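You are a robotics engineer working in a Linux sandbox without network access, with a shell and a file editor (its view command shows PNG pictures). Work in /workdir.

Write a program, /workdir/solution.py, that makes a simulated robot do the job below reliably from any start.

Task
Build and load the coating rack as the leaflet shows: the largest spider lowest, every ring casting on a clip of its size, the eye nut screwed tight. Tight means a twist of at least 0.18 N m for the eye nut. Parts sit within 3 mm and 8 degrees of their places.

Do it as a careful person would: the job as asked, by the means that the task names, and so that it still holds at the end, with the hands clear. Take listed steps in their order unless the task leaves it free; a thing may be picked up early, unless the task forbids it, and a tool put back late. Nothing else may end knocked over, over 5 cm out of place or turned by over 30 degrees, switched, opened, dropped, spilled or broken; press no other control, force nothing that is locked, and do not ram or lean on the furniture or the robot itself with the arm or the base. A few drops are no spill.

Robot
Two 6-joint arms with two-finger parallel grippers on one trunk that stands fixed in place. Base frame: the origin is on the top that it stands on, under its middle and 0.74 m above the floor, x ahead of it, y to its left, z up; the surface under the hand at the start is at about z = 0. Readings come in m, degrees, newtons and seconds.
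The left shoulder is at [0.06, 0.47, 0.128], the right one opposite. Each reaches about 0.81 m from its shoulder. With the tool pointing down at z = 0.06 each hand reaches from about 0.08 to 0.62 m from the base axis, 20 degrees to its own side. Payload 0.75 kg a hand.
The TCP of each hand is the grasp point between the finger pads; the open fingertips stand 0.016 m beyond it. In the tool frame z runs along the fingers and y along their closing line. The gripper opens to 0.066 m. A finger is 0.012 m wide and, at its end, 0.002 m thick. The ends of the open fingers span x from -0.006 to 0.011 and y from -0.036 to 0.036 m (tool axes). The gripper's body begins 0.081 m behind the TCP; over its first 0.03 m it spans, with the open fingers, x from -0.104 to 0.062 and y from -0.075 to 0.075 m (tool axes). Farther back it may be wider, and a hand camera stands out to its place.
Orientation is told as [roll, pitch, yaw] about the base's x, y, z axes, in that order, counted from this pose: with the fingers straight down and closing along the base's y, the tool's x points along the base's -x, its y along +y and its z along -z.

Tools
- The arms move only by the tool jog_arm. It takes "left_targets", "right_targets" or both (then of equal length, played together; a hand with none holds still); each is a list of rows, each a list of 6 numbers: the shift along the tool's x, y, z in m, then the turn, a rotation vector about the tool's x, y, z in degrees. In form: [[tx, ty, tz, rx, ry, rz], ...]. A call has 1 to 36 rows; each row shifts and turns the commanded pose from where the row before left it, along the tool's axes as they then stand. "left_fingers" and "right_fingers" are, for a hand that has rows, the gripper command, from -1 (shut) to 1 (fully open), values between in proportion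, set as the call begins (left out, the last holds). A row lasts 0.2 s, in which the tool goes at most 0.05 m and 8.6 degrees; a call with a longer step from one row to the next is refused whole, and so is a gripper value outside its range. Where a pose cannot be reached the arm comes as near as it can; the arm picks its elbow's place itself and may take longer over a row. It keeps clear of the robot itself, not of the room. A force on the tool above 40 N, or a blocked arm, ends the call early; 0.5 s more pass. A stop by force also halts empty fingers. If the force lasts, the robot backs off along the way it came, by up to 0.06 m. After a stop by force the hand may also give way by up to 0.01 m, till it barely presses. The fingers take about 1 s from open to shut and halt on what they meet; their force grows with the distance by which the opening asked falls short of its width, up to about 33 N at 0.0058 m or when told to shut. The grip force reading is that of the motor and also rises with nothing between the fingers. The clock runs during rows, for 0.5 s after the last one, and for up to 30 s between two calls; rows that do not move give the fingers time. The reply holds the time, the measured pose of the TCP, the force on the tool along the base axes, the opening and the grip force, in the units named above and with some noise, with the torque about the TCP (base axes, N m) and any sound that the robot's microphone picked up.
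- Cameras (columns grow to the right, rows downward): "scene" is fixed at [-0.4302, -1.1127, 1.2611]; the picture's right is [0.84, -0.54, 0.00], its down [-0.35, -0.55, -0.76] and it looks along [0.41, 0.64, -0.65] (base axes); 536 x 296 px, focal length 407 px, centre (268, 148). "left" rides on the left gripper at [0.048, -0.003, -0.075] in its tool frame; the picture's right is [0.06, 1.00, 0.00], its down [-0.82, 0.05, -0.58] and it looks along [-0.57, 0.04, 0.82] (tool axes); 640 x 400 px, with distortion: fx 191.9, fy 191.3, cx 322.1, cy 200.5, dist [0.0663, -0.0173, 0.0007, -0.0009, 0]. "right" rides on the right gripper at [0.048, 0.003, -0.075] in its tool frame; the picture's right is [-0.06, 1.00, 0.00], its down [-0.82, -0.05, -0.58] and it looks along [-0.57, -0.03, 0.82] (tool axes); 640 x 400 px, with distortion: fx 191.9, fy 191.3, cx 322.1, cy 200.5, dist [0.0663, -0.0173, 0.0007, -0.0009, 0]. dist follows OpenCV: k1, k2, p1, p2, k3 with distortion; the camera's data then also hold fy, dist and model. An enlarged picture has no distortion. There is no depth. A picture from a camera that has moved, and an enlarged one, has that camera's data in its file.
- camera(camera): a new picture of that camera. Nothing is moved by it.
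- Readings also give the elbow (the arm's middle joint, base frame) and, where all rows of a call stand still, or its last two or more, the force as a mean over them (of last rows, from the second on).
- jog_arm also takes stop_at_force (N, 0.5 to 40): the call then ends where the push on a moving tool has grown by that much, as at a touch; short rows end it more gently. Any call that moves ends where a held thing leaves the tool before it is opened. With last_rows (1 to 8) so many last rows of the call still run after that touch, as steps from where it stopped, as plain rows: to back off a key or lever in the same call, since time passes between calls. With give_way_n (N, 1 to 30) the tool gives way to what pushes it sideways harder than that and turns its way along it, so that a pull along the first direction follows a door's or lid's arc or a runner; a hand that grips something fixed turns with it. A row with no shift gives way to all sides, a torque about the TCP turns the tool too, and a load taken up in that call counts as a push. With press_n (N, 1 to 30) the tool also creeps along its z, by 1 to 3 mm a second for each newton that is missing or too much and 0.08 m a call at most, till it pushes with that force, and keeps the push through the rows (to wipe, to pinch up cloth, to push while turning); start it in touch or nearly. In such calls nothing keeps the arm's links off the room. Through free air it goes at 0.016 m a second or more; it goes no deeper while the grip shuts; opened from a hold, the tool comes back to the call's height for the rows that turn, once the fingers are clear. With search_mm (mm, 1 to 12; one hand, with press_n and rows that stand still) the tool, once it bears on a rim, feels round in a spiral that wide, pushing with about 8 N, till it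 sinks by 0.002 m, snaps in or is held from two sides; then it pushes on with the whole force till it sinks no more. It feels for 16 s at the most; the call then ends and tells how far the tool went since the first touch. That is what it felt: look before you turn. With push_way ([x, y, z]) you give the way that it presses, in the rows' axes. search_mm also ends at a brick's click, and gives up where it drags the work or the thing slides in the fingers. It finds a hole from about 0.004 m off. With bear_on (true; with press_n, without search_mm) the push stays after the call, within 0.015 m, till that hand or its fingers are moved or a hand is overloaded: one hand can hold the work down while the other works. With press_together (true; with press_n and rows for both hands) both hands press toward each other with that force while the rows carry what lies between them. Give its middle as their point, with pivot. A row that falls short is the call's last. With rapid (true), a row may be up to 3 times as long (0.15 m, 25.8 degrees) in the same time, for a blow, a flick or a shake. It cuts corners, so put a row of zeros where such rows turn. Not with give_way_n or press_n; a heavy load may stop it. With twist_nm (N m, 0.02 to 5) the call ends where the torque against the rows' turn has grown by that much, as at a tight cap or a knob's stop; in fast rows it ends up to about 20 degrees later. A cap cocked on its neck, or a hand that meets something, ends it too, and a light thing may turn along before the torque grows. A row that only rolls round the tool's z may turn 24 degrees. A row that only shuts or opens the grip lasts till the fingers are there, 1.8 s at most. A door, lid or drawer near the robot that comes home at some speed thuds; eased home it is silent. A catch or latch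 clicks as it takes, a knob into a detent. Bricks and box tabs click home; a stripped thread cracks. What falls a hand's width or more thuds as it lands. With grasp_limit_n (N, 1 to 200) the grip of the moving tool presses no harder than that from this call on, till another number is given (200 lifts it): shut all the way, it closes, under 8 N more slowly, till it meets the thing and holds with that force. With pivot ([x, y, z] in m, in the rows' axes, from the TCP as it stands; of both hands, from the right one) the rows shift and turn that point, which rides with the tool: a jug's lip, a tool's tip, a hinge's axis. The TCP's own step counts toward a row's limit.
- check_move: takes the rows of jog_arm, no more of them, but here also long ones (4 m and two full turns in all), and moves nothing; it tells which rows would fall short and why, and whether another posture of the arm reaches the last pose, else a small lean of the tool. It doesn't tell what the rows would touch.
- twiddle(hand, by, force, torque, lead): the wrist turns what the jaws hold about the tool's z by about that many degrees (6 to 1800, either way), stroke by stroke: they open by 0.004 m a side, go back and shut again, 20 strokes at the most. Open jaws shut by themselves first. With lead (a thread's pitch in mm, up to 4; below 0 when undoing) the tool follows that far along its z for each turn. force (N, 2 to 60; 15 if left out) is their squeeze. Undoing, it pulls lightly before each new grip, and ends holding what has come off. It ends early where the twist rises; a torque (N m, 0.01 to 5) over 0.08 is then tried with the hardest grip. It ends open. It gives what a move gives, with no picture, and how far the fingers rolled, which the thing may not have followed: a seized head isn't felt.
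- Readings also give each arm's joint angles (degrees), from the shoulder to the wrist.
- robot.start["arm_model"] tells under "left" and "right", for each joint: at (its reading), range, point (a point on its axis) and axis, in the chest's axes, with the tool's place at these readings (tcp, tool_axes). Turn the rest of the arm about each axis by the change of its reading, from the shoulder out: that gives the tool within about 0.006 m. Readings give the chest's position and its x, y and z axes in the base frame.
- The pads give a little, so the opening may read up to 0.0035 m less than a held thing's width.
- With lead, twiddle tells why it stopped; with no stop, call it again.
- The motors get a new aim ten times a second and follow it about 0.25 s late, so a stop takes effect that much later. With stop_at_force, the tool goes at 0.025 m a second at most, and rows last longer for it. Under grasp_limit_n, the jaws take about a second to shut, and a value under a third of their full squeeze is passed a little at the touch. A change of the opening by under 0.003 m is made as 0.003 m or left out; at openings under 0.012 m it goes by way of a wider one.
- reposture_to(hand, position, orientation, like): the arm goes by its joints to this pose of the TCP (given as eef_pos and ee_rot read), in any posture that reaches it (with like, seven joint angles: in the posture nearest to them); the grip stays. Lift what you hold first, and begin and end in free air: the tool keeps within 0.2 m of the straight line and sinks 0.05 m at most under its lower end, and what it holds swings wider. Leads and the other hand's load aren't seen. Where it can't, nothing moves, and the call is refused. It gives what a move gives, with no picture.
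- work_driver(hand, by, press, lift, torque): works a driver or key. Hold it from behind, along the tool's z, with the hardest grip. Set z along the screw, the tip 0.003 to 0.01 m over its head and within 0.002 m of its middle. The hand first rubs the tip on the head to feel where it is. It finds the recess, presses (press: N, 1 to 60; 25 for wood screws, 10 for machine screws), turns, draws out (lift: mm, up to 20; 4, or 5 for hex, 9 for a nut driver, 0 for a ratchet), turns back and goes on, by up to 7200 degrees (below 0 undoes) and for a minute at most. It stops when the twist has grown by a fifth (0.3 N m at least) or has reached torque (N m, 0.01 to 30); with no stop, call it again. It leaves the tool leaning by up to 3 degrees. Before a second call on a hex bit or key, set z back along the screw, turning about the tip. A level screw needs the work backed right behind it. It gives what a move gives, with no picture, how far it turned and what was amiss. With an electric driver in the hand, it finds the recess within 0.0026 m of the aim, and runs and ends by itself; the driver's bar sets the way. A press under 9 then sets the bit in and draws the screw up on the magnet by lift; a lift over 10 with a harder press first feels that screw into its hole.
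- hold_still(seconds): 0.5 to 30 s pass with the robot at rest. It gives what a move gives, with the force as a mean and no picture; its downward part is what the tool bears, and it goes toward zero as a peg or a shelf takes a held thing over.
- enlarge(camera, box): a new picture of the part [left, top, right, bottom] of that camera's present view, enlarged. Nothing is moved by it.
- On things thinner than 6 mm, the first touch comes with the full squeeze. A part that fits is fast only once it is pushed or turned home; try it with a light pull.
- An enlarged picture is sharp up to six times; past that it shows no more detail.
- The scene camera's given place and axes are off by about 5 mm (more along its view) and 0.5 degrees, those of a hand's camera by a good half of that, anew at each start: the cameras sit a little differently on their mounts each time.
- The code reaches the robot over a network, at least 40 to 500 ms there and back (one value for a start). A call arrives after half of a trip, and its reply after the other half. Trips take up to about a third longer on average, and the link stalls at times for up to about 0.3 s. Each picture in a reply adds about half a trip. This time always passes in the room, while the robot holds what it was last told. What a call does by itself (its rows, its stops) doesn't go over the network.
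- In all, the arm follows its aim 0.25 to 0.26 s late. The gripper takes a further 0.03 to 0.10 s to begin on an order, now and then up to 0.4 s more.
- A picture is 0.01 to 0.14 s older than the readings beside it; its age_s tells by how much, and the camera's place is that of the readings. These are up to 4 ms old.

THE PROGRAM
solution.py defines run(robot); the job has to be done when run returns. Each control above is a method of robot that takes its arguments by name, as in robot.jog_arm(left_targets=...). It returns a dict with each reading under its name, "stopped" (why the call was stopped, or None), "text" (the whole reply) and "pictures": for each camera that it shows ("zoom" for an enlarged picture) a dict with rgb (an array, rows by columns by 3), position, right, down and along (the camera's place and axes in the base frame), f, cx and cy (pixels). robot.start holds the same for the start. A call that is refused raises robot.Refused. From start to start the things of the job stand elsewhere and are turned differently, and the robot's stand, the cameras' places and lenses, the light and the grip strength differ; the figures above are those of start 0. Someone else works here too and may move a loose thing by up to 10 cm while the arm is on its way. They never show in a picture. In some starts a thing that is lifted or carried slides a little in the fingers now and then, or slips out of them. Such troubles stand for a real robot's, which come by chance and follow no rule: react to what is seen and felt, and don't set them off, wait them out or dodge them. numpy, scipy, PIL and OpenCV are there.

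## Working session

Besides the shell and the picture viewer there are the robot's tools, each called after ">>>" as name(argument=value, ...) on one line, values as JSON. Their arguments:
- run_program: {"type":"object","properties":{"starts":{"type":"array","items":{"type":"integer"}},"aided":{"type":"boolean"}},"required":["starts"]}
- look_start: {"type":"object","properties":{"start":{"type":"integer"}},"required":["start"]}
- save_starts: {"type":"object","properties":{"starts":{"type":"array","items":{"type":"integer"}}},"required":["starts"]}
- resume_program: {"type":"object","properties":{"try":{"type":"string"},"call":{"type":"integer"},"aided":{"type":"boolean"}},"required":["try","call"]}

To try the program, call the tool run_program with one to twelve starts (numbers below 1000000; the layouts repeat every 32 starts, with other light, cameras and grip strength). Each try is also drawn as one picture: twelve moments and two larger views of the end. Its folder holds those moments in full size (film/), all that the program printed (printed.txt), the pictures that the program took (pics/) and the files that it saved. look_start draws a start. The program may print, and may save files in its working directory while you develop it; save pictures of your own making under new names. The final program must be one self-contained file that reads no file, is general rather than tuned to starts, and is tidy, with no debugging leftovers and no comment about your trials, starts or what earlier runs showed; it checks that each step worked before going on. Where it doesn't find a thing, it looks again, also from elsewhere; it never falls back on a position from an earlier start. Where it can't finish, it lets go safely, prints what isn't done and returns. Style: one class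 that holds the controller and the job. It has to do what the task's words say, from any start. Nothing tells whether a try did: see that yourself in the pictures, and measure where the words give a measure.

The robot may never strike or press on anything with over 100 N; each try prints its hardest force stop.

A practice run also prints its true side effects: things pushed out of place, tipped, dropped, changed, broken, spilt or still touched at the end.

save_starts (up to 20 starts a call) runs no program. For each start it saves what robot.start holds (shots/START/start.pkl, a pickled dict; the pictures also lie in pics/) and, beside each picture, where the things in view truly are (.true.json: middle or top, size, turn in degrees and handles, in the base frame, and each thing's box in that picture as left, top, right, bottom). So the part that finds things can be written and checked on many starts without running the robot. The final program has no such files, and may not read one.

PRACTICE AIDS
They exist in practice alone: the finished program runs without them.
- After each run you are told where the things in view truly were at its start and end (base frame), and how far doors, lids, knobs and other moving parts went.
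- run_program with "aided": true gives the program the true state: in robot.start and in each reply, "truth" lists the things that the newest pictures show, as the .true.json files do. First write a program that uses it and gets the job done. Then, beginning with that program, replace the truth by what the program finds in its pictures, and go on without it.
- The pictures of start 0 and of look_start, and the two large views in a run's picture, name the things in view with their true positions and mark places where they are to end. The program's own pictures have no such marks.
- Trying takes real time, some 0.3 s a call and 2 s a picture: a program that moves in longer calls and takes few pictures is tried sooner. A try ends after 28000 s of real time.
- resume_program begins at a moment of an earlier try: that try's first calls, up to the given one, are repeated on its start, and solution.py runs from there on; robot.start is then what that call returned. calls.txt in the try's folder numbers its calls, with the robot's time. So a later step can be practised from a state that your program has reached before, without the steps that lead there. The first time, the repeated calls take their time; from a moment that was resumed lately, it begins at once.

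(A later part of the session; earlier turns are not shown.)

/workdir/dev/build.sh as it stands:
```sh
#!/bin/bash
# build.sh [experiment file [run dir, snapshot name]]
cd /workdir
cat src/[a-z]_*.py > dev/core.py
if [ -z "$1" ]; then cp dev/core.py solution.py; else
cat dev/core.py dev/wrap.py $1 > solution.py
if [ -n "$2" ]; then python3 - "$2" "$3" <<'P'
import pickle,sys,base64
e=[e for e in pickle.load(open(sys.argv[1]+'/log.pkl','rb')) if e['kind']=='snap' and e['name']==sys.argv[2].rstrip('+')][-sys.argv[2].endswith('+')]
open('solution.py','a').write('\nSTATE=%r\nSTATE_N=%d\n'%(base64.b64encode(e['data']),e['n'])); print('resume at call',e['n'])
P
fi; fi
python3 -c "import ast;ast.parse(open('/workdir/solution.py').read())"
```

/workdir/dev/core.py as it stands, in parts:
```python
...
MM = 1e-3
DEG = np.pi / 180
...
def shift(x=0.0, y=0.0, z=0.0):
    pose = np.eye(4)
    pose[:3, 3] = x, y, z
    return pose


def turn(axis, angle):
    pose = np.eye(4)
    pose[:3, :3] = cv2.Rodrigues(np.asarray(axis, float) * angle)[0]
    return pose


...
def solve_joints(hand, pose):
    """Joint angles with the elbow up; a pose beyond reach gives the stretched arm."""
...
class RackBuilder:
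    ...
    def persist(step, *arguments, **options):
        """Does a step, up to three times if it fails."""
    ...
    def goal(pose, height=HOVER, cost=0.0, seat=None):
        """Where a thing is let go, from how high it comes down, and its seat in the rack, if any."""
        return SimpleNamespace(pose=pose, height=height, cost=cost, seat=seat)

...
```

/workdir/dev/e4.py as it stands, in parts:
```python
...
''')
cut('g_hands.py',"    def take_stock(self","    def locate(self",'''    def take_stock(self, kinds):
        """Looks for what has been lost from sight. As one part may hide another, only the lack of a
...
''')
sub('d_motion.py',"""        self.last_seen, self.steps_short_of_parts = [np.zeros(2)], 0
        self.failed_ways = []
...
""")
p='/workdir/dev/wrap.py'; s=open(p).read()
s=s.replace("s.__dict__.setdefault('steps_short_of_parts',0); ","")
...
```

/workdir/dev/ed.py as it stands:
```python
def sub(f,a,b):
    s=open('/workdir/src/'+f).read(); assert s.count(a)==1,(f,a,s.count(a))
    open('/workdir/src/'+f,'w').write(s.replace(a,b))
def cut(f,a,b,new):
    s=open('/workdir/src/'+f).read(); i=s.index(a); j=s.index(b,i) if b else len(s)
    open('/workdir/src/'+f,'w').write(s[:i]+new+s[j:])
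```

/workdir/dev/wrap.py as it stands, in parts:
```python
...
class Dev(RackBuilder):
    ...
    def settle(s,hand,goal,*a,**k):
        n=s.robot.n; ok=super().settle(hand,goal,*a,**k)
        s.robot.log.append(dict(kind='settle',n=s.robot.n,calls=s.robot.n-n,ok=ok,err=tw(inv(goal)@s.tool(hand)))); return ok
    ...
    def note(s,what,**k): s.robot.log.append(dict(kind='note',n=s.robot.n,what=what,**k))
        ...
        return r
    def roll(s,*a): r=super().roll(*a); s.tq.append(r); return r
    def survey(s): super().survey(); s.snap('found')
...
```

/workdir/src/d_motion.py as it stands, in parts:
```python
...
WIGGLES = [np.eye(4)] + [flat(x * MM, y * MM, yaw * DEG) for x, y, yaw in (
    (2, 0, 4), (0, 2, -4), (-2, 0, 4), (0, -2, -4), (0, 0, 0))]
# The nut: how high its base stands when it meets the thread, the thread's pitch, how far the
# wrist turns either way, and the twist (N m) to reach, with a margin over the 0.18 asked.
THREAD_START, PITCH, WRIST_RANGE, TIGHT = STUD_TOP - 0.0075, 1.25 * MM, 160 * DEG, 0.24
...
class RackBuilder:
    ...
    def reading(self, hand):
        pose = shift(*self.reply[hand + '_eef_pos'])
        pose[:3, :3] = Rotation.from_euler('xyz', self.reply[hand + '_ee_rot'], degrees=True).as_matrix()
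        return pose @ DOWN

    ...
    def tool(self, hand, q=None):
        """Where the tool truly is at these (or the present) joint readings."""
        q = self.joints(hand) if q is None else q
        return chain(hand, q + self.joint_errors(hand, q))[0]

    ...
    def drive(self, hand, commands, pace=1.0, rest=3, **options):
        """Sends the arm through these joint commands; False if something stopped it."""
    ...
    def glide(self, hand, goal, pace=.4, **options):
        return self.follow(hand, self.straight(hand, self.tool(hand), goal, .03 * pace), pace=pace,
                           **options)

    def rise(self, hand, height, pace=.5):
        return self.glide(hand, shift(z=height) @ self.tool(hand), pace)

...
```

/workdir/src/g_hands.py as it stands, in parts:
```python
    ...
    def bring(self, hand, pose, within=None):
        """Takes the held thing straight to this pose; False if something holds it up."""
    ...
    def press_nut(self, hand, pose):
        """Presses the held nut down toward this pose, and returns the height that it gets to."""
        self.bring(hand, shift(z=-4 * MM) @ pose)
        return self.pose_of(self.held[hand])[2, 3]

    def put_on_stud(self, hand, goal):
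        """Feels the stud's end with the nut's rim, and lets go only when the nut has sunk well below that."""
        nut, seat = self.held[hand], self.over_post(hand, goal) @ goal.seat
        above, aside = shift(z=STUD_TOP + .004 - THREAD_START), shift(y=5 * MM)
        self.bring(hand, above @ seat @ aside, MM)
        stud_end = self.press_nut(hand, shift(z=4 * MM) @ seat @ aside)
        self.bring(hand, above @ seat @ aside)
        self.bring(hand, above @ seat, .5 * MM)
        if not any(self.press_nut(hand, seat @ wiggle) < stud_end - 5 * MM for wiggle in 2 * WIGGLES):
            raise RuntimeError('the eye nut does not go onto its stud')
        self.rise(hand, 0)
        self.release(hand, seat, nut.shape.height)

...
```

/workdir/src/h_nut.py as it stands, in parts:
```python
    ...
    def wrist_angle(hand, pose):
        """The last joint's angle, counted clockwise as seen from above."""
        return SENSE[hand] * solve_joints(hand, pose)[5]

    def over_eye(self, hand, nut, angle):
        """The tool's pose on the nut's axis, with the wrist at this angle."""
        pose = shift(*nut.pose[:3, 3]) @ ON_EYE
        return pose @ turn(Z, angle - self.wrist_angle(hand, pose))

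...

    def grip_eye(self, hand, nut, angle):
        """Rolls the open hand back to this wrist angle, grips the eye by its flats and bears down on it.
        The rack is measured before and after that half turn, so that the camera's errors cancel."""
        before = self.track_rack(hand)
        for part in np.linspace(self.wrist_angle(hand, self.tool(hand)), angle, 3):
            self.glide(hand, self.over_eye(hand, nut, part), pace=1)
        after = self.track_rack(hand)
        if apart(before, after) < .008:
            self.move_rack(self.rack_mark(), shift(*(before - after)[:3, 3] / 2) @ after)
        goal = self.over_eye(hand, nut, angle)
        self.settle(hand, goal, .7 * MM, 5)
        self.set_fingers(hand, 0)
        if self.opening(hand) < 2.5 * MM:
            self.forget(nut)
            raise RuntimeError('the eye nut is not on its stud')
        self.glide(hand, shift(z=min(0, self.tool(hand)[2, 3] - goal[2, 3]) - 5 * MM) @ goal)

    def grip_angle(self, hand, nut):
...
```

```bash
cd /workdir/dev; python - <<'EOF'
from ed import *
cut('h_nut.py','    def roll(','    def grip_eye(','''    def roll(self, hand, angle, push):
        """Turns the wrist; the hand gives way sideways and tends to this downward push. Returns the twist felt."""
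        give = np.clip(.3 * (self.reply[hand + '_wrist_force'] - push * Z), -2, 2) * MM
        poses = [shift(*share * give) @ self.aim[hand] @ turn(Z, share * angle)
                 for share in np.linspace(0, 1, int(angle / (7 * DEG)) + 2)[1:]]
        self.drive(hand, [solve_joints(hand, pose) for pose in poses], rest=2)
        return self.reply[hand + '_torque'][2]

    def stroke(self, hand, running, step):
        """One clockwise stroke; True if the nut is tight then. Once it resists, the steps are small and
        the hand bears down harder, so that the stand doesn't turn along.
        running: the twists felt so far while it ran freely."""
        felt = [0.0] * 7
        while np.median(felt[-7:]) < TIGHT and len(felt) < 65:
            left = WRIST_RANGE - self.wrist_angle(hand, self.reading(hand))
            if left < 3 * DEG:
                break
            angle, push = (2 * DEG, 15) if max(felt[-2:]) > .35 * TIGHT else (step, 9)
            twist = self.roll(hand, min(left, angle), push)
            felt.append(twist - np.median(running or [twist]))
            if felt[-1] < .35 * TIGHT:
                running.append(twist)
        self.rise(hand, 0)
        return np.median(felt[-7:]) >= TIGHT

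''')
sub('h_nut.py','''        goal = self.over_eye(hand, nut, angle)
        self.settle(hand, goal, .7 * MM, 5)
''','''        self.settle(hand, self.over_eye(hand, nut, angle), .7 * MM, 5)
''')
sub('h_nut.py','''        self.glide(hand, shift(z=min(0, self.tool(hand)[2, 3] - goal[2, 3]) - 5 * MM) @ goal)
''','''        self.rise(hand, -5 * MM)
''')
sub('g_hands.py','''seat @ wiggle) < stud_end - 5 * MM for wiggle in 2 * WIGGLES):''','''seat @ offset) < stud_end - 5 * MM for offset in SPIRAL):''')
sub('d_motion.py','''# The nut: how high''','''# Where the nut feels for the stud.
SPIRAL = [shift(*1.2 * MM * k ** .5 * np.array([np.cos(1.4 * k), np.sin(1.4 * k)])) for k in range(18)]
# The nut: how high''')
s=open('/workdir/dev/wrap.py').read()
s=s.replace("r=super().roll(*a); s.tq.append(r); return r","r=super().roll(*a); s.tq.append(r); s.note('roll',F=s.reply[a[0]+'_wrist_force'],tq=r); return r")
open('/workdir/dev/wrap.py','w').write(s)
EOF
cat > nut1.py <<'EOF'
def experiment(b):
    b.snap = lambda name: None
    b.persist(b.fasten)
    for e in b.robot.log:
        if e['kind'] == 'note' and e['what'] == 'roll': print('%.0f,%.0f,%.0f' % tuple(e['F']), end=' ')
        if e['kind'] == 'note' and e['what'] == 'stroke': print()
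EOF
./build.sh /workdir/dev/nut1.py /workdir/runs/055_start201 19
```

```text
resume at call 601
```

>>> resume_program(try="055_start201", call=601, aided=true)

```text
start 201: the program ran to its end; ended at 1827 s after 235 calls; force stops 0; side effects: none; picture: runs/058_start201/film.png
truly, at the start (base frame, m): spacer middle [0.487, -0.295, 0.008], turned -115.0 degrees; large spider middle [0.285, -0.175, 0.01], turned -45.0 degrees; large ring casting middle [0.303, 0.463, 0.023], turned -18.0 degrees; large ring casting middle [0.282, 0.401, 0.023], turned -18.0 degrees; large ring casting middle [0.262, 0.338, 0.023], turned -18.0 degrees; large ring casting middle [0.241, 0.275, 0.023], turned -18.0 degrees; spacer middle [0.395, -0.333, 0.008], turned -90.0 degrees; medium spider middle [0.245, -0.368, 0.01], turned -42.0 degrees; medium ring casting middle [0.377, 0.439, 0.023], turned -18.0 degrees; medium ring casting middle [0.356, 0.376, 0.023], turned -18.0 degrees; medium ring casting middle [0.336, 0.314, 0.023], turned -18.0 degrees; medium ring casting middle [0.315, 0.251, 0.023], turned -18.0 degrees; spacer middle [0.366, -0.526, 0.008], turned 66.0 degrees; small spider middle [0.445, -0.155, 0.01], turned -45.0 degrees; small ring casting middle [0.441, 0.418, 0.023], turned -18.0 degrees; small ring casting middle [0.421, 0.355, 0.023], turned -18.0 degrees
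truly, at the end (base frame, m): spacer middle [0.31, 0.058, 0.098], turned -27.0 degrees; large spider middle [0.311, 0.058, 0.044], turned -92.0 degrees; large ring casting middle [0.386, 0.057, 0.039], turned -2.0 degrees; large ring casting middle [0.311, 0.133, 0.039], turned 88.0 degrees; large ring casting middle [0.236, 0.059, 0.039], turned 178.0 degrees; large ring casting middle [0.31, -0.017, 0.039], turned -92.0 degrees; spacer middle [0.31, 0.058, 0.062], turned -19.0 degrees; medium spider middle [0.31, 0.058, 0.08], turned 132.0 degrees; medium ring casting middle [0.264, 0.016, 0.075], turned -139.0 degrees; medium ring casting middle [0.353, 0.013, 0.075], turned -48.0 degrees; medium ring casting middle [0.355, 0.1, 0.075], turned 41.0 degrees; medium ring casting middle [0.268, 0.103, 0.075], turned 131.0 degrees; spacer middle [0.31, 0.058, 0.026], turned 150.0 degrees; small spider middle [0.31, 0.058, 0.116], turned -4.0 degrees; small ring casting middle [0.361, 0.056, 0.111], turned -5.0 degrees; small ring casting middle [0.308, 0.009, 0.111], turned -95.0 degrees
LN>   # 618 jog_arm STOPPED stopped in row 8 (right hand): the held thing left the tool; the commanded pose is now the measured one []
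Trying again: the lying nut is not in the fingers.
 [618 put away]
LN> N <5.1 0N><5.2 1N><-3.6 2N>||||||20 21 24 24 28 30 38 37 base 0.04
2,-2,7 0,-2,7 -0,-0,8 -2,1,4 -0,-0,7 -2,1,7 -1,-1,12 -0,1,7 -0,-0,9 -1,1,8 -1,2,8 -0,0,9 0,-2,11 
1,-2,7 -1,2,3 0,-1,10 -0,0,4 0,-1,8 0,-1,8 0,-1,8 -2,4,5 0,0,12 
1,-2,4 -1,1,5 0,1,7 -1,-0,8 -1,1,10 -2,2,7 -1,1,9 -1,-0,7 -1,0,9 
0,-0,6 -1,0,6 -1,0,5 -0,-0,8 -1,0,9 -1,2,8 -1,1,10 -1,2,9 1,-1,10 
-1,0,7 2,-2,8 -2,3,1 -0,0,5 2,-3,10 1,-1,10 -1,2,6 -2,1,10 0,-2,11 -0,-1,7 0,-1,7 -2,2,6 0,-1,9 0,0,10 0,-0,10 -2,1,6 -0,-0,11 0,-1,9 0,-0,10 -2,4,6 0,-3,11 -2,3,5 -0,0,11 
-0,-0,5 1,-2,10 -2,3,2 0,-0,9 -1,2,2 -0,-2,10 -0,1,6 2,-2,11 -0,0,7 -1,0,8 -0,1,9 -1,1,11 -1,1,6 -1,1,8 1,-2,9 -1,0,9 -1,2,10 1,-1,12 -1,1,11 -1,1,13 0,0,14 -0,-0,12 -2,2,10 -1,-1,13 -1,1,13 -1,0,15 
cpu 37 calls 836
```

```bash
cd /workdir/dev; python - <<'EOF'
from ed import *
sub('g_hands.py','self.press_nut(hand, shift(z=4 * MM) @ seat @ aside)','self.press_nut(hand, seat @ aside)')
sub('g_hands.py','self.bring(hand, shift(z=-4 * MM) @ pose)','self.bring(hand, shift(z=-5 * MM) @ pose)')
EOF
./build.sh /workdir/dev/full.py
```

```text
(no output)
```

>>> run_program(starts=[150,201,212,213,214,215,216,217,218,219,220,221], aided=true)

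```text
start 150: the program ran to its end; ended at 1643 s after 788 calls; force stops 0; side effects: none; picture: runs/059_start150/film.png
truly, at the start (base frame, m): spacer middle [0.416, -0.343, 0.008], turned -92.0 degrees; large spider middle [0.285, -0.225, 0.01], turned -45.0 degrees; large ring casting middle [0.258, 0.364, 0.023], turned 2.0 degrees; large ring casting middle [0.26, 0.298, 0.023], turned 2.0 degrees; large ring casting middle [0.262, 0.232, 0.023], turned 2.0 degrees; large ring casting middle [0.264, 0.166, 0.023], turned 2.0 degrees; spacer middle [0.475, -0.498, 0.008], turned 2.0 degrees; medium spider middle [0.257, -0.441, 0.01], turned -61.0 degrees; medium ring casting middle [0.336, 0.366, 0.023], turned 2.0 degrees; medium ring casting middle [0.338, 0.3, 0.023], turned 2.0 degrees; medium ring casting middle [0.34, 0.234, 0.023], turned 2.0 degrees; medium ring casting middle [0.342, 0.168, 0.023], turned 2.0 degrees; spacer middle [0.407, -0.482, 0.008], turned -94.0 degrees; small spider middle [0.445, -0.205, 0.01], turned -45.0 degrees; small ring casting middle [0.406, 0.301, 0.023], turned 2.0 degrees; small ring casting middle [0.408, 0.235, 0.023], turned 2.0 degrees
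truly, at the end (base frame, m): spacer middle [0.31, 0.009, 0.098], turned 82.0 degrees; large spider middle [0.31, 0.009, 0.044], turned -92.0 degrees; large ring casting middle [0.311, 0.083, 0.039], turned 88.0 degrees; large ring casting middle [0.235, 0.009, 0.039], turned 178.0 degrees; large ring casting middle [0.31, -0.066, 0.039], turned -92.0 degrees; large ring casting middle [0.385, 0.009, 0.039], turned -2.0 degrees; spacer middle [0.31, 0.009, 0.062], turned -32.0 degrees; medium spider middle [0.31, 0.009, 0.08], turned -139.0 degrees; medium ring casting middle [0.265, -0.033, 0.075], turned -139.0 degrees; medium ring casting middle [0.268, 0.054, 0.075], turned 131.0 degrees; medium ring casting middle [0.352, -0.036, 0.075], turned -49.0 degrees; medium ring casting middle [0.356, 0.052, 0.075], turned 41.0 degrees; spacer middle [0.311, 0.01, 0.026], turned -70.0 degrees; small spider middle [0.31, 0.009, 0.116], turned 85.0 degrees; small ring casting middle [0.313, 0.058, 0.111], turned 85.0 degrees; small ring casting middle [0.36, 0.005, 0.111], turned -5.0 degrees
S LS LR  [168 find rack]
LR LR LR> LR S MS MR MR MR MR S SS SR SR SR SR C LN> N <9.0 10N><2.1 7N>||||||19 19 26 28 25 32 37 34 base 0.03
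The rack is built and loaded, its eye nut tight.
cpu 86 calls 788

start 201: the program ran to its end; ended at 1730 s after 790 calls; force stops 0; side effects: none; picture: runs/059_start201/film.png
truly, at the start (base frame, m): spacer middle [0.487, -0.295, 0.008], turned -115.0 degrees; large spider middle [0.285, -0.175, 0.01], turned -45.0 degrees; large ring casting middle [0.303, 0.463, 0.023], turned -18.0 degrees; large ring casting middle [0.282, 0.401, 0.023], turned -18.0 degrees; large ring casting middle [0.262, 0.338, 0.023], turned -18.0 degrees; large ring casting middle [0.241, 0.275, 0.023], turned -18.0 degrees; spacer middle [0.395, -0.333, 0.008], turned -90.0 degrees; medium spider middle [0.245, -0.368, 0.01], turned -42.0 degrees; medium ring casting middle [0.377, 0.439, 0.023], turned -18.0 degrees; medium ring casting middle [0.356, 0.376, 0.023], turned -18.0 degrees; medium ring casting middle [0.336, 0.314, 0.023], turned -18.0 degrees; medium ring casting middle [0.315, 0.251, 0.023], turned -18.0 degrees; spacer middle [0.366, -0.526, 0.008], turned 66.0 degrees; small spider middle [0.445, -0.155, 0.01], turned -45.0 degrees; small ring casting middle [0.441, 0.418, 0.023], turned -18.0 degrees; small ring casting middle [0.421, 0.355, 0.023], turned -18.0 degrees
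truly, at the end (base frame, m): spacer middle [0.311, 0.059, 0.098], turned -26.0 degrees; large spider middle [0.31, 0.059, 0.044], turned 89.0 degrees; large ring casting middle [0.236, 0.059, 0.039], turned 179.0 degrees; large ring casting middle [0.311, -0.015, 0.039], turned -91.0 degrees; large ring casting middle [0.385, 0.06, 0.039], turned -1.0 degrees; large ring casting middle [0.309, 0.135, 0.039], turned 89.0 degrees; spacer middle [0.311, 0.06, 0.062], turned -17.0 degrees; medium spider middle [0.311, 0.06, 0.08], turned 133.0 degrees; medium ring casting middle [0.266, 0.016, 0.075], turned -137.0 degrees; medium ring casting middle [0.354, 0.015, 0.075], turned -47.0 degrees; medium ring casting middle [0.355, 0.103, 0.075], turned 42.0 degrees; medium ring casting middle [0.267, 0.104, 0.075], turned 133.0 degrees; spacer middle [0.311, 0.06, 0.026], turned -18.0 degrees; small spider middle [0.31, 0.06, 0.116], turned -3.0 degrees; small ring casting middle [0.309, 0.01, 0.111], turned -93.0 degrees; small ring casting middle [0.361, 0.058, 0.111], turned -4.0 degrees
98 aside:collar S LS LR LR  [214 find rack]
LR LR S MS MR MR MR MR S SS SR SR SR SR C LN> N  [623 find rack]
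<7.7 7N><1.0 3N>||||||21 23 23 25 31 29 33 40 base 0.04
The rack is built and loaded, its eye nut tight.
cpu 80 calls 790

start 212: the program ran to its end; ended at 1625 s after 885 calls; force stops 0; side effects: none; picture: runs/059_start212/film.png
truly, at the start (base frame, m): spacer middle [0.399, -0.343, 0.008], turned -92.0 degrees; large spider middle [0.28, -0.23, 0.01], turned -49.0 degrees; large ring casting middle [0.245, 0.395, 0.023], turned 13.0 degrees; large ring casting middle [0.26, 0.331, 0.023], turned 13.0 degrees; large ring casting middle [0.274, 0.266, 0.023], turned 13.0 degrees; large ring casting middle [0.289, 0.202, 0.023], turned 13.0 degrees; spacer middle [0.462, -0.408, 0.008], turned -107.0 degrees; medium spider middle [0.27, -0.395, 0.01], turned -45.0 degrees; medium ring casting middle [0.321, 0.412, 0.023], turned 13.0 degrees; medium ring casting middle [0.336, 0.348, 0.023], turned 13.0 degrees; medium ring casting middle [0.35, 0.283, 0.023], turned 13.0 degrees; medium ring casting middle [0.365, 0.219, 0.023], turned 13.0 degrees; spacer middle [0.459, -0.454, 0.008], turned 178.0 degrees; small spider middle [0.445, -0.205, 0.01], turned -45.0 degrees; small ring casting middle [0.388, 0.427, 0.023], turned 13.0 degrees; small ring casting middle [0.402, 0.362, 0.023], turned 13.0 degrees
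truly, at the end (base frame, m): spacer middle [0.309, 0.01, 0.062], turned 117.0 degrees; large spider middle [0.309, 0.011, 0.044], turned -92.0 degrees; large ring casting middle [0.309, 0.086, 0.039], turned 88.0 degrees; large ring casting middle [0.233, 0.011, 0.039], turned 177.0 degrees; large ring casting middle [0.308, -0.064, 0.039], turned -92.0 degrees; large ring casting middle [0.384, 0.011, 0.039], turned -2.0 degrees; spacer middle [0.308, 0.011, 0.098], turned -80.0 degrees; medium spider middle [0.309, 0.011, 0.08], turned -139.0 degrees; medium ring casting middle [0.355, 0.053, 0.075], turned 41.0 degrees; medium ring casting middle [0.266, 0.057, 0.075], turned 131.0 degrees; medium ring casting middle [0.35, -0.036, 0.075], turned -49.0 degrees; medium ring casting middle [0.263, -0.031, 0.075], turned -139.0 degrees; spacer middle [0.309, 0.01, 0.026], turned -160.0 degrees; small spider middle [0.309, 0.011, 0.116], turned 85.0 degrees; small ring casting middle [0.259, 0.014, 0.111], turned 174.0 degrees; small ring casting middle [0.312, 0.061, 0.111], turned 84.0 degrees
S LS LR LR LR LR>   # 236 jog_arm STOPPED stopped in row 19 (left hand): the held thing left the tool; the commanded pose is now the measured one []
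Trying again: the left arm was stopped on its way.
 [236 put away]
260 aside:medium ring Trying again: the medium ring is not in the fingers.
 [271 put away]
LR> LR S MS MR MR MR MR S SS SR SR SR SR C LN>   # 651 jog_arm STOPPED stopped in row 7 (right hand): the held thing left the tool; the commanded pose is now the measured one []
Trying again: the lying nut is not in the fingers.
 [651 put away]
LN> LN> N <6.6 10N><6.8 10N><6.6 8N><-1.9 4N>|||||||19 23 18 21 31 31 29 36 base 0.04
The rack is built and loaded, its eye nut tight.
cpu 124 calls 885

start 213: the program ran to its end; ended at 1714 s after 896 calls; force stops 0; side effects: none; picture: runs/059_start213/film.png
truly, at the start (base frame, m): spacer middle [0.417, -0.188, 0.008], turned -78.0 degrees; large spider middle [0.285, -0.075, 0.01], turned -45.0 degrees; large ring casting middle [0.271, 0.523, 0.023], turned 8.0 degrees; large ring casting middle [0.28, 0.458, 0.023], turned 8.0 degrees; large ring casting middle [0.289, 0.392, 0.023], turned 8.0 degrees; large ring casting middle [0.298, 0.327, 0.023], turned 8.0 degrees; spacer middle [0.485, -0.338, 0.008], turned -13.0 degrees; medium spider middle [0.211, -0.264, 0.01], turned -62.0 degrees; medium ring casting middle [0.348, 0.534, 0.023], turned 8.0 degrees; medium ring casting middle [0.357, 0.468, 0.023], turned 8.0 degrees; medium ring casting middle [0.366, 0.403, 0.023], turned 8.0 degrees; medium ring casting middle [0.375, 0.337, 0.023], turned 8.0 degrees; spacer middle [0.382, -0.285, 0.008], turned -69.0 degrees; small spider middle [0.445, -0.055, 0.01], turned -45.0 degrees; small ring casting middle [0.415, 0.543, 0.023], turned 8.0 degrees; small ring casting middle [0.424, 0.477, 0.023], turned 8.0 degrees
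truly, at the end (base frame, m): spacer middle [0.31, 0.161, 0.098], turned 70.0 degrees; large spider middle [0.309, 0.16, 0.044], turned 0.0 degrees; large ring casting middle [0.384, 0.161, 0.039], turned -1.0 degrees; large ring casting middle [0.308, 0.236, 0.039], turned 89.0 degrees; large ring casting middle [0.234, 0.159, 0.039], turned 179.0 degrees; large ring casting middle [0.31, 0.085, 0.039], turned -90.0 degrees; spacer middle [0.309, 0.161, 0.062], turned 13.0 degrees; medium spider middle [0.309, 0.16, 0.08], turned -137.0 degrees; medium ring casting middle [0.354, 0.203, 0.075], turned 42.0 degrees; medium ring casting middle [0.265, 0.117, 0.075], turned -138.0 degrees; medium ring casting middle [0.353, 0.115, 0.075], turned -47.0 degrees; medium ring casting middle [0.266, 0.205, 0.075], turned 131.0 degrees; small spider middle [0.31, 0.16, 0.116], turned -94.0 degrees; small ring casting middle [0.36, 0.158, 0.111], turned -4.0 degrees; small ring casting middle [0.312, 0.211, 0.111], turned 84.0 degrees; small ring casting middle [0.259, 0.163, 0.111], turned 175.0 degrees
S> S LS LR LR LR LR S> S MS> MS   # 343 jog_arm STOPPED stopped in row 17 (left hand): the held thing left the tool; the commanded pose is now the measured one []
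Trying again: the left arm was stopped on its way.
 [343 put away]
MS MR MR MR MR S> S SS SR SR SR SR C>   # 630 jog_arm STOPPED stopped in row 7 (right hand): the held thing left the tool; the commanded pose is now the measured one []
Trying again: the collar is not in the fingers.
 [630 put away]
C> C LN> LN> N <3.7 18N><-4.4 5N>||||||14 17 22 24 31 27 30 30 base 0.03
The rack is built and loaded, its eye nut tight.
cpu 145 calls 896

start 214: the program ran to its end; ended at 1433 s after 795 calls; force stops 0; side effects: none; picture: runs/059_start214/film.png
truly, at the start (base frame, m): spacer middle [0.416, -0.343, 0.008], turned -92.0 degrees; large spider middle [0.285, -0.225, 0.01], turned -45.0 degrees; large ring casting middle [0.258, 0.364, 0.023], turned 2.0 degrees; large ring casting middle [0.26, 0.298, 0.023], turned 2.0 degrees; large ring casting middle [0.262, 0.232, 0.023], turned 2.0 degrees; large ring casting middle [0.264, 0.166, 0.023], turned 2.0 degrees; spacer middle [0.475, -0.498, 0.008], turned 2.0 degrees; medium spider middle [0.257, -0.441, 0.01], turned -61.0 degrees; medium ring casting middle [0.336, 0.366, 0.023], turned 2.0 degrees; medium ring casting middle [0.338, 0.3, 0.023], turned 2.0 degrees; medium ring casting middle [0.34, 0.234, 0.023], turned 2.0 degrees; medium ring casting middle [0.342, 0.168, 0.023], turned 2.0 degrees; spacer middle [0.407, -0.482, 0.008], turned -94.0 degrees; small spider middle [0.445, -0.205, 0.01], turned -45.0 degrees; small ring casting middle [0.404, 0.367, 0.023], turned 2.0 degrees; small ring casting middle [0.406, 0.301, 0.023], turned 2.0 degrees
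truly, at the end (base frame, m): spacer middle [0.311, 0.009, 0.098], turned 83.0 degrees; large spider middle [0.311, 0.009, 0.044], turned -92.0 degrees; large ring casting middle [0.312, 0.084, 0.039], turned 87.0 degrees; large ring casting middle [0.235, 0.009, 0.039], turned 178.0 degrees; large ring casting middle [0.31, -0.066, 0.039], turned -92.0 degrees; large ring casting middle [0.385, 0.008, 0.039], turned -2.0 degrees; spacer middle [0.312, 0.009, 0.062], turned -34.0 degrees; medium spider middle [0.311, 0.009, 0.08], turned -47.0 degrees; medium ring casting middle [0.354, -0.034, 0.075], turned -46.0 degrees; medium ring casting middle [0.266, -0.034, 0.075], turned -137.0 degrees; medium ring casting middle [0.267, 0.054, 0.075], turned 132.0 degrees; medium ring casting middle [0.355, 0.053, 0.075], turned 42.0 degrees; spacer middle [0.31, 0.009, 0.026], turned -60.0 degrees; small spider middle [0.311, 0.009, 0.116], turned 86.0 degrees; small ring casting middle [0.36, 0.007, 0.111], turned -4.0 degrees; small ring casting middle [0.309, -0.041, 0.111], turned -93.0 degrees
S LS LR  [165 find rack]
LR  [196 grip [ 4.3 -0.5  2.7  1.4  0.3 -0.4]]
LR LR> LR S MS Trying again: the medium spider is not where it was.
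 [300 put away]
MS MR MR MR MR S SS SR SR SR SR C LN> N <7.8 10N><-0.6 3N>||||||21 23 24 27 32 32 29 36 base 0.04
The rack is built and loaded, its eye nut tight.
cpu 88 calls 795

start 215: the program ran to its end; ended at 1428 s after 794 calls; force stops 0; side effects: none; picture: runs/059_start215/film.png
truly, at the start (base frame, m): spacer middle [0.407, -0.287, 0.008], turned -103.0 degrees; large spider middle [0.285, -0.175, 0.01], turned -45.0 degrees; large ring casting middle [0.213, 0.401, 0.023], turned 1.0 degrees; large ring casting middle [0.214, 0.335, 0.023], turned 1.0 degrees; large ring casting middle [0.214, 0.269, 0.023], turned 1.0 degrees; large ring casting middle [0.215, 0.203, 0.023], turned 1.0 degrees; spacer middle [0.644, -0.229, 0.008], turned 118.0 degrees; medium spider middle [0.239, -0.318, 0.01], turned -39.0 degrees; medium ring casting middle [0.291, 0.402, 0.023], turned 1.0 degrees; medium ring casting middle [0.292, 0.336, 0.023], turned 1.0 degrees; medium ring casting middle [0.292, 0.27, 0.023], turned 1.0 degrees; medium ring casting middle [0.293, 0.204, 0.023], turned 1.0 degrees; spacer middle [0.466, -0.443, 0.008], turned -150.0 degrees; small spider middle [0.445, -0.155, 0.01], turned -45.0 degrees; small ring casting middle [0.359, 0.403, 0.023], turned 1.0 degrees; small ring casting middle [0.36, 0.337, 0.023], turned 1.0 degrees
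truly, at the end (base frame, m): spacer middle [0.31, 0.06, 0.062], turned -170.0 degrees; large spider middle [0.31, 0.06, 0.044], turned 89.0 degrees; large ring casting middle [0.235, 0.06, 0.039], turned 178.0 degrees; large ring casting middle [0.31, -0.016, 0.039], turned -91.0 degrees; large ring casting middle [0.386, 0.059, 0.039], turned -1.0 degrees; large ring casting middle [0.31, 0.134, 0.039], turned 88.0 degrees; spacer middle [0.31, 0.059, 0.098], turned 124.0 degrees; medium spider middle [0.31, 0.059, 0.08], turned 132.0 degrees; medium ring casting middle [0.355, 0.102, 0.075], turned 42.0 degrees; medium ring casting middle [0.354, 0.015, 0.075], turned -47.0 degrees; medium ring casting middle [0.267, 0.104, 0.075], turned 132.0 degrees; medium ring casting middle [0.265, 0.016, 0.075], turned -139.0 degrees; spacer middle [0.311, 0.06, 0.026], turned 156.0 degrees; small spider middle [0.31, 0.06, 0.116], turned -4.0 degrees; small ring casting middle [0.313, 0.11, 0.111], turned 86.0 degrees; small ring casting middle [0.261, 0.062, 0.111], turned 177.0 degrees
101 aside:medium ring S LS LR LR LR LR S Trying again: the spacer is not where it was.
 [261 put away]
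S MS MR MR MR MR S   # 414 jog_arm STOPPED stopped in row 6 (right hand): the held thing left the tool; the commanded pose is now the measured one []
Trying again: the right arm was stopped on its way.
 [414 put away]
S SS SR SR SR SR C N <7.8 13N><-0.6 9N>||||||20 21 24 26 29 29 38 40 base 0.04
The rack is built and loaded, its eye nut tight.
cpu 59 calls 794

start 216: the program ran to its end; ended at 1893 s after 895 calls; force stops 0; side effects: none; picture: runs/059_start216/film.png
truly, at the start (base frame, m): spacer middle [0.399, -0.392, 0.008], turned -96.0 degrees; large spider middle [0.285, -0.275, 0.01], turned -45.0 degrees; large ring casting middle [0.14, 0.22, 0.023], turned -25.0 degrees; spacer middle [0.496, -0.381, 0.008], turned -72.0 degrees; medium spider middle [0.27, -0.445, 0.01], turned -45.0 degrees; medium ring casting middle [0.266, 0.306, 0.023], turned -25.0 degrees; medium ring casting middle [0.238, 0.246, 0.023], turned -25.0 degrees; spacer middle [0.477, -0.551, 0.008], turned -98.0 degrees; small spider middle [0.445, -0.255, 0.01], turned -45.0 degrees; small ring casting middle [0.328, 0.277, 0.023], turned -25.0 degrees; small ring casting middle [0.3, 0.217, 0.023], turned -25.0 degrees; small ring casting middle [0.272, 0.157, 0.023], turned -25.0 degrees; small ring casting middle [0.244, 0.098, 0.023], turned -25.0 degrees; brass collar middle [0.495, -0.502, 0.005], turned 88.0 degrees; eye nut middle [0.477, -0.435, 0.008], turned 167.0 degrees; coating rack foot middle [0.31, -0.04, 0.074], turned -90.0 degrees
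truly, at the end (base frame, m): spacer middle [0.31, -0.04, 0.026], turned -64.0 degrees; large spider middle [0.31, -0.04, 0.044], turned 88.0 degrees; large ring casting middle [0.384, -0.041, 0.039], turned -2.0 degrees; large ring casting middle [0.311, 0.035, 0.039], turned 87.0 degrees; large ring casting middle [0.309, -0.114, 0.039], turned -92.0 degrees; large ring casting middle [0.235, -0.04, 0.039], turned 178.0 degrees; spacer middle [0.31, -0.039, 0.098], turned 73.0 degrees; medium spider middle [0.31, -0.04, 0.08], turned 133.0 degrees; medium ring casting middle [0.355, 0.004, 0.075], turned 43.0 degrees; medium ring casting middle [0.353, -0.085, 0.075], turned -48.0 degrees; medium ring casting middle [0.266, -0.083, 0.075], turned -138.0 degrees; medium ring casting middle [0.267, 0.004, 0.075], turned 133.0 degrees; spacer middle [0.31, -0.04, 0.062], turned -123.0 degrees; small spider middle [0.31, -0.04, 0.116], turned -5.0 degrees; small ring casting middle [0.313, 0.011, 0.111], turned 85.0 degrees; small ring casting middle [0.26, -0.037, 0.111], turned 175.0 degrees
S LS LR LR> LR> LR LR> LR LR S MS MR MR> MR  [401 grip [-6.4 -0.9  0.8 -0.3  2.3 -1. ]]
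MR> MR MR S SS   # 512 jog_arm STOPPED stopped in row 7 (right hand): the held thing left the tool; the commanded pose is now the measured one []
Trying again: the small spider is not in the fingers.
 [512 put away]
SS SR SR SR SR C LN> N <6.4 15N><-2.1 7N>||||||18 16 10 18 21 24 20 27 base 0.03
|35 37 34 40 base 0.03
The rack is built and loaded, its eye nut tight.
cpu 110 calls 895

start 217: the program ran to its end; ended at 1633 s after 799 calls; force stops 0; side effects: none; picture: runs/059_start217/film.png
truly, at the start (base frame, m): large spider middle [0.283, -0.199, 0.01], turned -47.0 degrees; large ring casting middle [0.289, 0.448, 0.023], turned -32.0 degrees; large ring casting middle [0.254, 0.392, 0.023], turned -32.0 degrees; large ring casting middle [0.22, 0.336, 0.023], turned -32.0 degrees; large ring casting middle [0.185, 0.28, 0.023], turned -32.0 degrees; spacer middle [0.555, -0.204, 0.008], turned -156.0 degrees; medium spider middle [0.27, -0.345, 0.01], turned -45.0 degrees; medium ring casting middle [0.355, 0.407, 0.023], turned -32.0 degrees; medium ring casting middle [0.321, 0.351, 0.023], turned -32.0 degrees; medium ring casting middle [0.286, 0.294, 0.023], turned -32.0 degrees; medium ring casting middle [0.251, 0.238, 0.023], turned -32.0 degrees; spacer middle [0.44, -0.394, 0.008], turned 27.0 degrees; small spider middle [0.387, -0.134, 0.01], turned -33.0 degrees; small ring casting middle [0.413, 0.371, 0.023], turned -32.0 degrees; small ring casting middle [0.378, 0.315, 0.023], turned -32.0 degrees; small ring casting middle [0.344, 0.258, 0.023], turned -32.0 degrees
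truly, at the end (base frame, m): spacer middle [0.31, 0.059, 0.062], turned -25.0 degrees; large spider middle [0.311, 0.06, 0.044], turned 179.0 degrees; large ring casting middle [0.312, -0.016, 0.039], turned -90.0 degrees; large ring casting middle [0.385, 0.06, 0.039], turned -1.0 degrees; large ring casting middle [0.31, 0.134, 0.039], turned 89.0 degrees; large ring casting middle [0.236, 0.059, 0.039], turned 179.0 degrees; spacer middle [0.311, 0.06, 0.098], turned -128.0 degrees; medium spider middle [0.31, 0.059, 0.08], turned 132.0 degrees; medium ring casting middle [0.266, 0.017, 0.075], turned -138.0 degrees; medium ring casting middle [0.354, 0.014, 0.075], turned -47.0 degrees; medium ring casting middle [0.356, 0.102, 0.075], turned 41.0 degrees; medium ring casting middle [0.268, 0.104, 0.075], turned 132.0 degrees; spacer middle [0.311, 0.058, 0.026], turned 16.0 degrees; small spider middle [0.311, 0.06, 0.116], turned 86.0 degrees; small ring casting middle [0.309, 0.009, 0.111], turned -94.0 degrees; small ring casting middle [0.313, 0.109, 0.111], turned 87.0 degrees
S LS LR LR LR LR S MS Trying again: the medium spider is not where it was.
 [284 put away]
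MS MR MR MR MR S SS SR SR SR SR C N <6.0 11N><-2.8 9N>||||||22 25 25 27 32 31 35 37 base 0.04
The rack is built and loaded, its eye nut tight.
cpu 57 calls 799

start 218: the program ran to its end; ended at 1434 s after 779 calls; force stops 0; side effects: none; picture: runs/059_start218/film.png
truly, at the start (base frame, m): spacer middle [0.518, -0.281, 0.008], turned -17.0 degrees; large spider middle [0.285, -0.175, 0.01], turned -45.0 degrees; large ring casting middle [0.3, 0.44, 0.023], turned -24.0 degrees; large ring casting middle [0.273, 0.38, 0.023], turned -24.0 degrees; large ring casting middle [0.245, 0.32, 0.023], turned -24.0 degrees; large ring casting middle [0.218, 0.26, 0.023], turned -24.0 degrees; spacer middle [0.412, -0.357, 0.008], turned -97.0 degrees; medium spider middle [0.27, -0.345, 0.01], turned -45.0 degrees; medium ring casting middle [0.371, 0.408, 0.023], turned -24.0 degrees; medium ring casting middle [0.344, 0.348, 0.023], turned -24.0 degrees; medium ring casting middle [0.316, 0.288, 0.023], turned -24.0 degrees; medium ring casting middle [0.289, 0.227, 0.023], turned -24.0 degrees; spacer middle [0.424, -0.472, 0.008], turned -80.0 degrees; small spider middle [0.445, -0.155, 0.01], turned -45.0 degrees; small ring casting middle [0.433, 0.379, 0.023], turned -24.0 degrees; small ring casting middle [0.405, 0.319, 0.023], turned -24.0 degrees
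truly, at the end (base frame, m): spacer middle [0.311, 0.061, 0.098], turned 10.0 degrees; large spider middle [0.311, 0.06, 0.044], turned -90.0 degrees; large ring casting middle [0.386, 0.062, 0.039], turned 0.0 degrees; large ring casting middle [0.309, 0.135, 0.039], turned 90.0 degrees; large ring casting middle [0.236, 0.059, 0.039], turned 180.0 degrees; large ring casting middle [0.313, -0.014, 0.039], turned -90.0 degrees; spacer middle [0.31, 0.06, 0.062], turned 165.0 degrees; medium spider middle [0.311, 0.06, 0.08], turned -135.0 degrees; medium ring casting middle [0.268, 0.015, 0.075], turned -136.0 degrees; medium ring casting middle [0.356, 0.017, 0.075], turned -46.0 degrees; medium ring casting middle [0.354, 0.105, 0.075], turned 44.0 degrees; medium ring casting middle [0.267, 0.103, 0.075], turned 134.0 degrees; spacer middle [0.31, 0.061, 0.026], turned -175.0 degrees; small spider middle [0.311, 0.061, 0.116], turned -3.0 degrees; small ring casting middle [0.309, 0.011, 0.111], turned -93.0 degrees; small ring casting middle [0.26, 0.062, 0.111], turned 176.0 degrees
S 129 aside:small ring LS LR LR LR LR S MS MR MR MR MR S SS SR SR SR SR C N <6.8 13N><6.5 14N><6.6 10N><6.6 13N><6.6 10N><6.6 8N><6.6 8N><6.6 11N><5.0 8N><-2.3 1N>||||||11 11 26 26 32 31 35 38 base 0.04
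The rack is built and loaded, its eye nut tight.
cpu 51 calls 779

start 219: the program ran to its end; ended at 1866 s after 952 calls; force stops 0; side effects: none; picture: runs/059_start219/film.png
truly, at the start (base frame, m): spacer middle [0.49, -0.573, 0.008], turned 170.0 degrees; large spider middle [0.285, -0.375, 0.01], turned -45.0 degrees; large ring casting middle [0.188, 0.293, 0.023], turned -8.0 degrees; large ring casting middle [0.179, 0.227, 0.023], turned -8.0 degrees; large ring casting middle [0.169, 0.162, 0.023], turned -8.0 degrees; large ring casting middle [0.16, 0.097, 0.023], turned -8.0 degrees; spacer middle [0.395, -0.533, 0.008], turned -90.0 degrees; medium spider middle [0.244, -0.586, 0.01], turned -49.0 degrees; medium ring casting middle [0.265, 0.281, 0.023], turned -8.0 degrees; medium ring casting middle [0.256, 0.216, 0.023], turned -8.0 degrees; medium ring casting middle [0.246, 0.151, 0.023], turned -8.0 degrees; medium ring casting middle [0.237, 0.085, 0.023], turned -8.0 degrees; spacer middle [0.629, -0.462, 0.008], turned 56.0 degrees; small spider middle [0.445, -0.355, 0.01], turned -45.0 degrees; small ring casting middle [0.332, 0.272, 0.023], turned -8.0 degrees; small ring casting middle [0.323, 0.206, 0.023], turned -8.0 degrees
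truly, at the end (base frame, m): spacer middle [0.31, -0.14, 0.098], turned -12.0 degrees; large spider middle [0.31, -0.139, 0.044], turned 90.0 degrees; large ring casting middle [0.308, -0.065, 0.039], turned 90.0 degrees; large ring casting middle [0.311, -0.214, 0.039], turned -91.0 degrees; large ring casting middle [0.385, -0.138, 0.039], turned -1.0 degrees; large ring casting middle [0.235, -0.141, 0.039], turned 180.0 degrees; spacer middle [0.311, -0.14, 0.062], turned 119.0 degrees; medium spider middle [0.311, -0.14, 0.08], turned 133.0 degrees; medium ring casting middle [0.355, -0.097, 0.075], turned 43.0 degrees; medium ring casting middle [0.267, -0.096, 0.075], turned 133.0 degrees; medium ring casting middle [0.353, -0.185, 0.075], turned -48.0 degrees; medium ring casting middle [0.266, -0.184, 0.075], turned -137.0 degrees; spacer middle [0.31, -0.139, 0.026], turned 119.0 degrees; small spider middle [0.31, -0.14, 0.116], turned 177.0 degrees; small ring casting middle [0.309, -0.189, 0.111], turned -92.0 degrees; small ring casting middle [0.36, -0.141, 0.111], turned -3.0 degrees
S Trying again: the fingers do not get down round the spacer.
 [108 put away]
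S LS LR LR LR> LR LR> LR S MS MR MR> MR MR> MR MR S SS SR SR> SR SR> SR SR C LN> N <7.4 18N><-1.0 12N>|||||||16 20 18 27 24 29 32 33 base 0.03
The rack is built and loaded, its eye nut tight.
cpu 138 calls 952

start 220: the program ran to its end; ended at 1594 s after 857 calls; force stops 0; side effects: none; picture: runs/059_start220/film.png
truly, at the start (base frame, m): spacer middle [0.428, -0.379, 0.008], turned -71.0 degrees; large spider middle [0.277, -0.279, 0.01], turned -49.0 degrees; large ring casting middle [0.159, 0.294, 0.023], turned 9.0 degrees; large ring casting middle [0.17, 0.228, 0.023], turned 9.0 degrees; large ring casting middle [0.181, 0.163, 0.023], turned 9.0 degrees; large ring casting middle [0.191, 0.098, 0.023], turned 9.0 degrees; spacer middle [0.429, -0.492, 0.008], turned 174.0 degrees; medium spider middle [0.27, -0.445, 0.01], turned -45.0 degrees; medium ring casting middle [0.236, 0.306, 0.023], turned 9.0 degrees; medium ring casting middle [0.247, 0.241, 0.023], turned 9.0 degrees; medium ring casting middle [0.258, 0.176, 0.023], turned 9.0 degrees; medium ring casting middle [0.268, 0.111, 0.023], turned 9.0 degrees; spacer middle [0.489, -0.534, 0.008], turned -172.0 degrees; small spider middle [0.445, -0.255, 0.01], turned -45.0 degrees; small ring casting middle [0.303, 0.317, 0.023], turned 9.0 degrees; small ring casting middle [0.314, 0.252, 0.023], turned 9.0 degrees
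truly, at the end (base frame, m): spacer middle [0.31, -0.039, 0.062], turned -113.0 degrees; large spider middle [0.31, -0.04, 0.044], turned 89.0 degrees; large ring casting middle [0.31, 0.035, 0.039], turned 88.0 degrees; large ring casting middle [0.385, -0.04, 0.039], turned -1.0 degrees; large ring casting middle [0.311, -0.115, 0.039], turned -90.0 degrees; large ring casting middle [0.235, -0.04, 0.039], turned 179.0 degrees; spacer middle [0.31, -0.04, 0.098], turned -40.0 degrees; medium spider middle [0.31, -0.04, 0.08], turned -137.0 degrees; medium ring casting middle [0.354, 0.004, 0.075], turned 43.0 degrees; medium ring casting middle [0.354, -0.084, 0.075], turned -48.0 degrees; medium ring casting middle [0.266, -0.083, 0.075], turned -137.0 degrees; medium ring casting middle [0.267, 0.005, 0.075], turned 133.0 degrees; spacer middle [0.31, -0.039, 0.026], turned -110.0 degrees; small spider middle [0.31, -0.04, 0.116], turned -4.0 degrees; small ring casting middle [0.26, -0.037, 0.111], turned 177.0 degrees; small ring casting middle [0.308, -0.09, 0.111], turned -94.0 degrees
S LS LR LR> LR LR> LR> LR LR S MS MR> MR MR> MR MR MR S SS SR SR SR SR C LN> N <7.5 16N><-0.9 11N>||||||6 9 18 13 12 15 18 20 base 0.03
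|26 25 33 30 31 40 base 0.03
The rack is built and loaded, its eye nut tight.
cpu 109 calls 857

start 221: the program ran to its end; ended at 1371 s after 749 calls; force stops 0; side effects: none; picture: runs/059_start221/film.png
truly, at the start (base frame, m): spacer middle [0.574, -0.283, 0.008], turned -112.0 degrees; large spider middle [0.285, -0.175, 0.01], turned -45.0 degrees; large ring casting middle [0.258, 0.486, 0.023], turned 9.0 degrees; large ring casting middle [0.268, 0.421, 0.023], turned 9.0 degrees; large ring casting middle [0.279, 0.356, 0.023], turned 9.0 degrees; large ring casting middle [0.289, 0.291, 0.023], turned 9.0 degrees; spacer middle [0.494, -0.331, 0.008], turned -81.0 degrees; medium spider middle [0.249, -0.374, 0.01], turned -67.0 degrees; medium ring casting middle [0.335, 0.499, 0.023], turned 9.0 degrees; medium ring casting middle [0.346, 0.433, 0.023], turned 9.0 degrees; medium ring casting middle [0.356, 0.368, 0.023], turned 9.0 degrees; medium ring casting middle [0.366, 0.303, 0.023], turned 9.0 degrees; spacer middle [0.419, -0.448, 0.008], turned -6.0 degrees; small spider middle [0.445, -0.155, 0.01], turned -45.0 degrees; small ring casting middle [0.402, 0.509, 0.023], turned 9.0 degrees; small ring casting middle [0.413, 0.444, 0.023], turned 9.0 degrees
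truly, at the end (base frame, m): spacer middle [0.311, 0.059, 0.098], turned -153.0 degrees; large spider middle [0.31, 0.059, 0.044], turned 89.0 degrees; large ring casting middle [0.235, 0.058, 0.039], turned 179.0 degrees; large ring casting middle [0.385, 0.059, 0.039], turned -1.0 degrees; large ring casting middle [0.31, 0.134, 0.039], turned 89.0 degrees; large ring casting middle [0.311, -0.016, 0.039], turned -91.0 degrees; spacer middle [0.311, 0.059, 0.062], turned 8.0 degrees; medium spider middle [0.31, 0.059, 0.08], turned 132.0 degrees; medium ring casting middle [0.265, 0.016, 0.075], turned -138.0 degrees; medium ring casting middle [0.353, 0.014, 0.075], turned -48.0 degrees; medium ring casting middle [0.355, 0.102, 0.075], turned 42.0 degrees; medium ring casting middle [0.268, 0.104, 0.075], turned 132.0 degrees; spacer middle [0.311, 0.059, 0.026], turned -74.0 degrees; small spider middle [0.31, 0.059, 0.116], turned -4.0 degrees; small ring casting middle [0.313, 0.109, 0.111], turned 85.0 degrees; small ring casting middle [0.26, 0.061, 0.111], turned 176.0 degrees
S LS LR LR LR LR S MS MR MR MR MR S SS SR SR SR SR C LN> N <6.2 7N><-2.3 -2N>||||||21 26 27 27 32 33 37 38 base 0.04
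The rack is built and loaded, its eye nut tight.
cpu 59 calls 749
```

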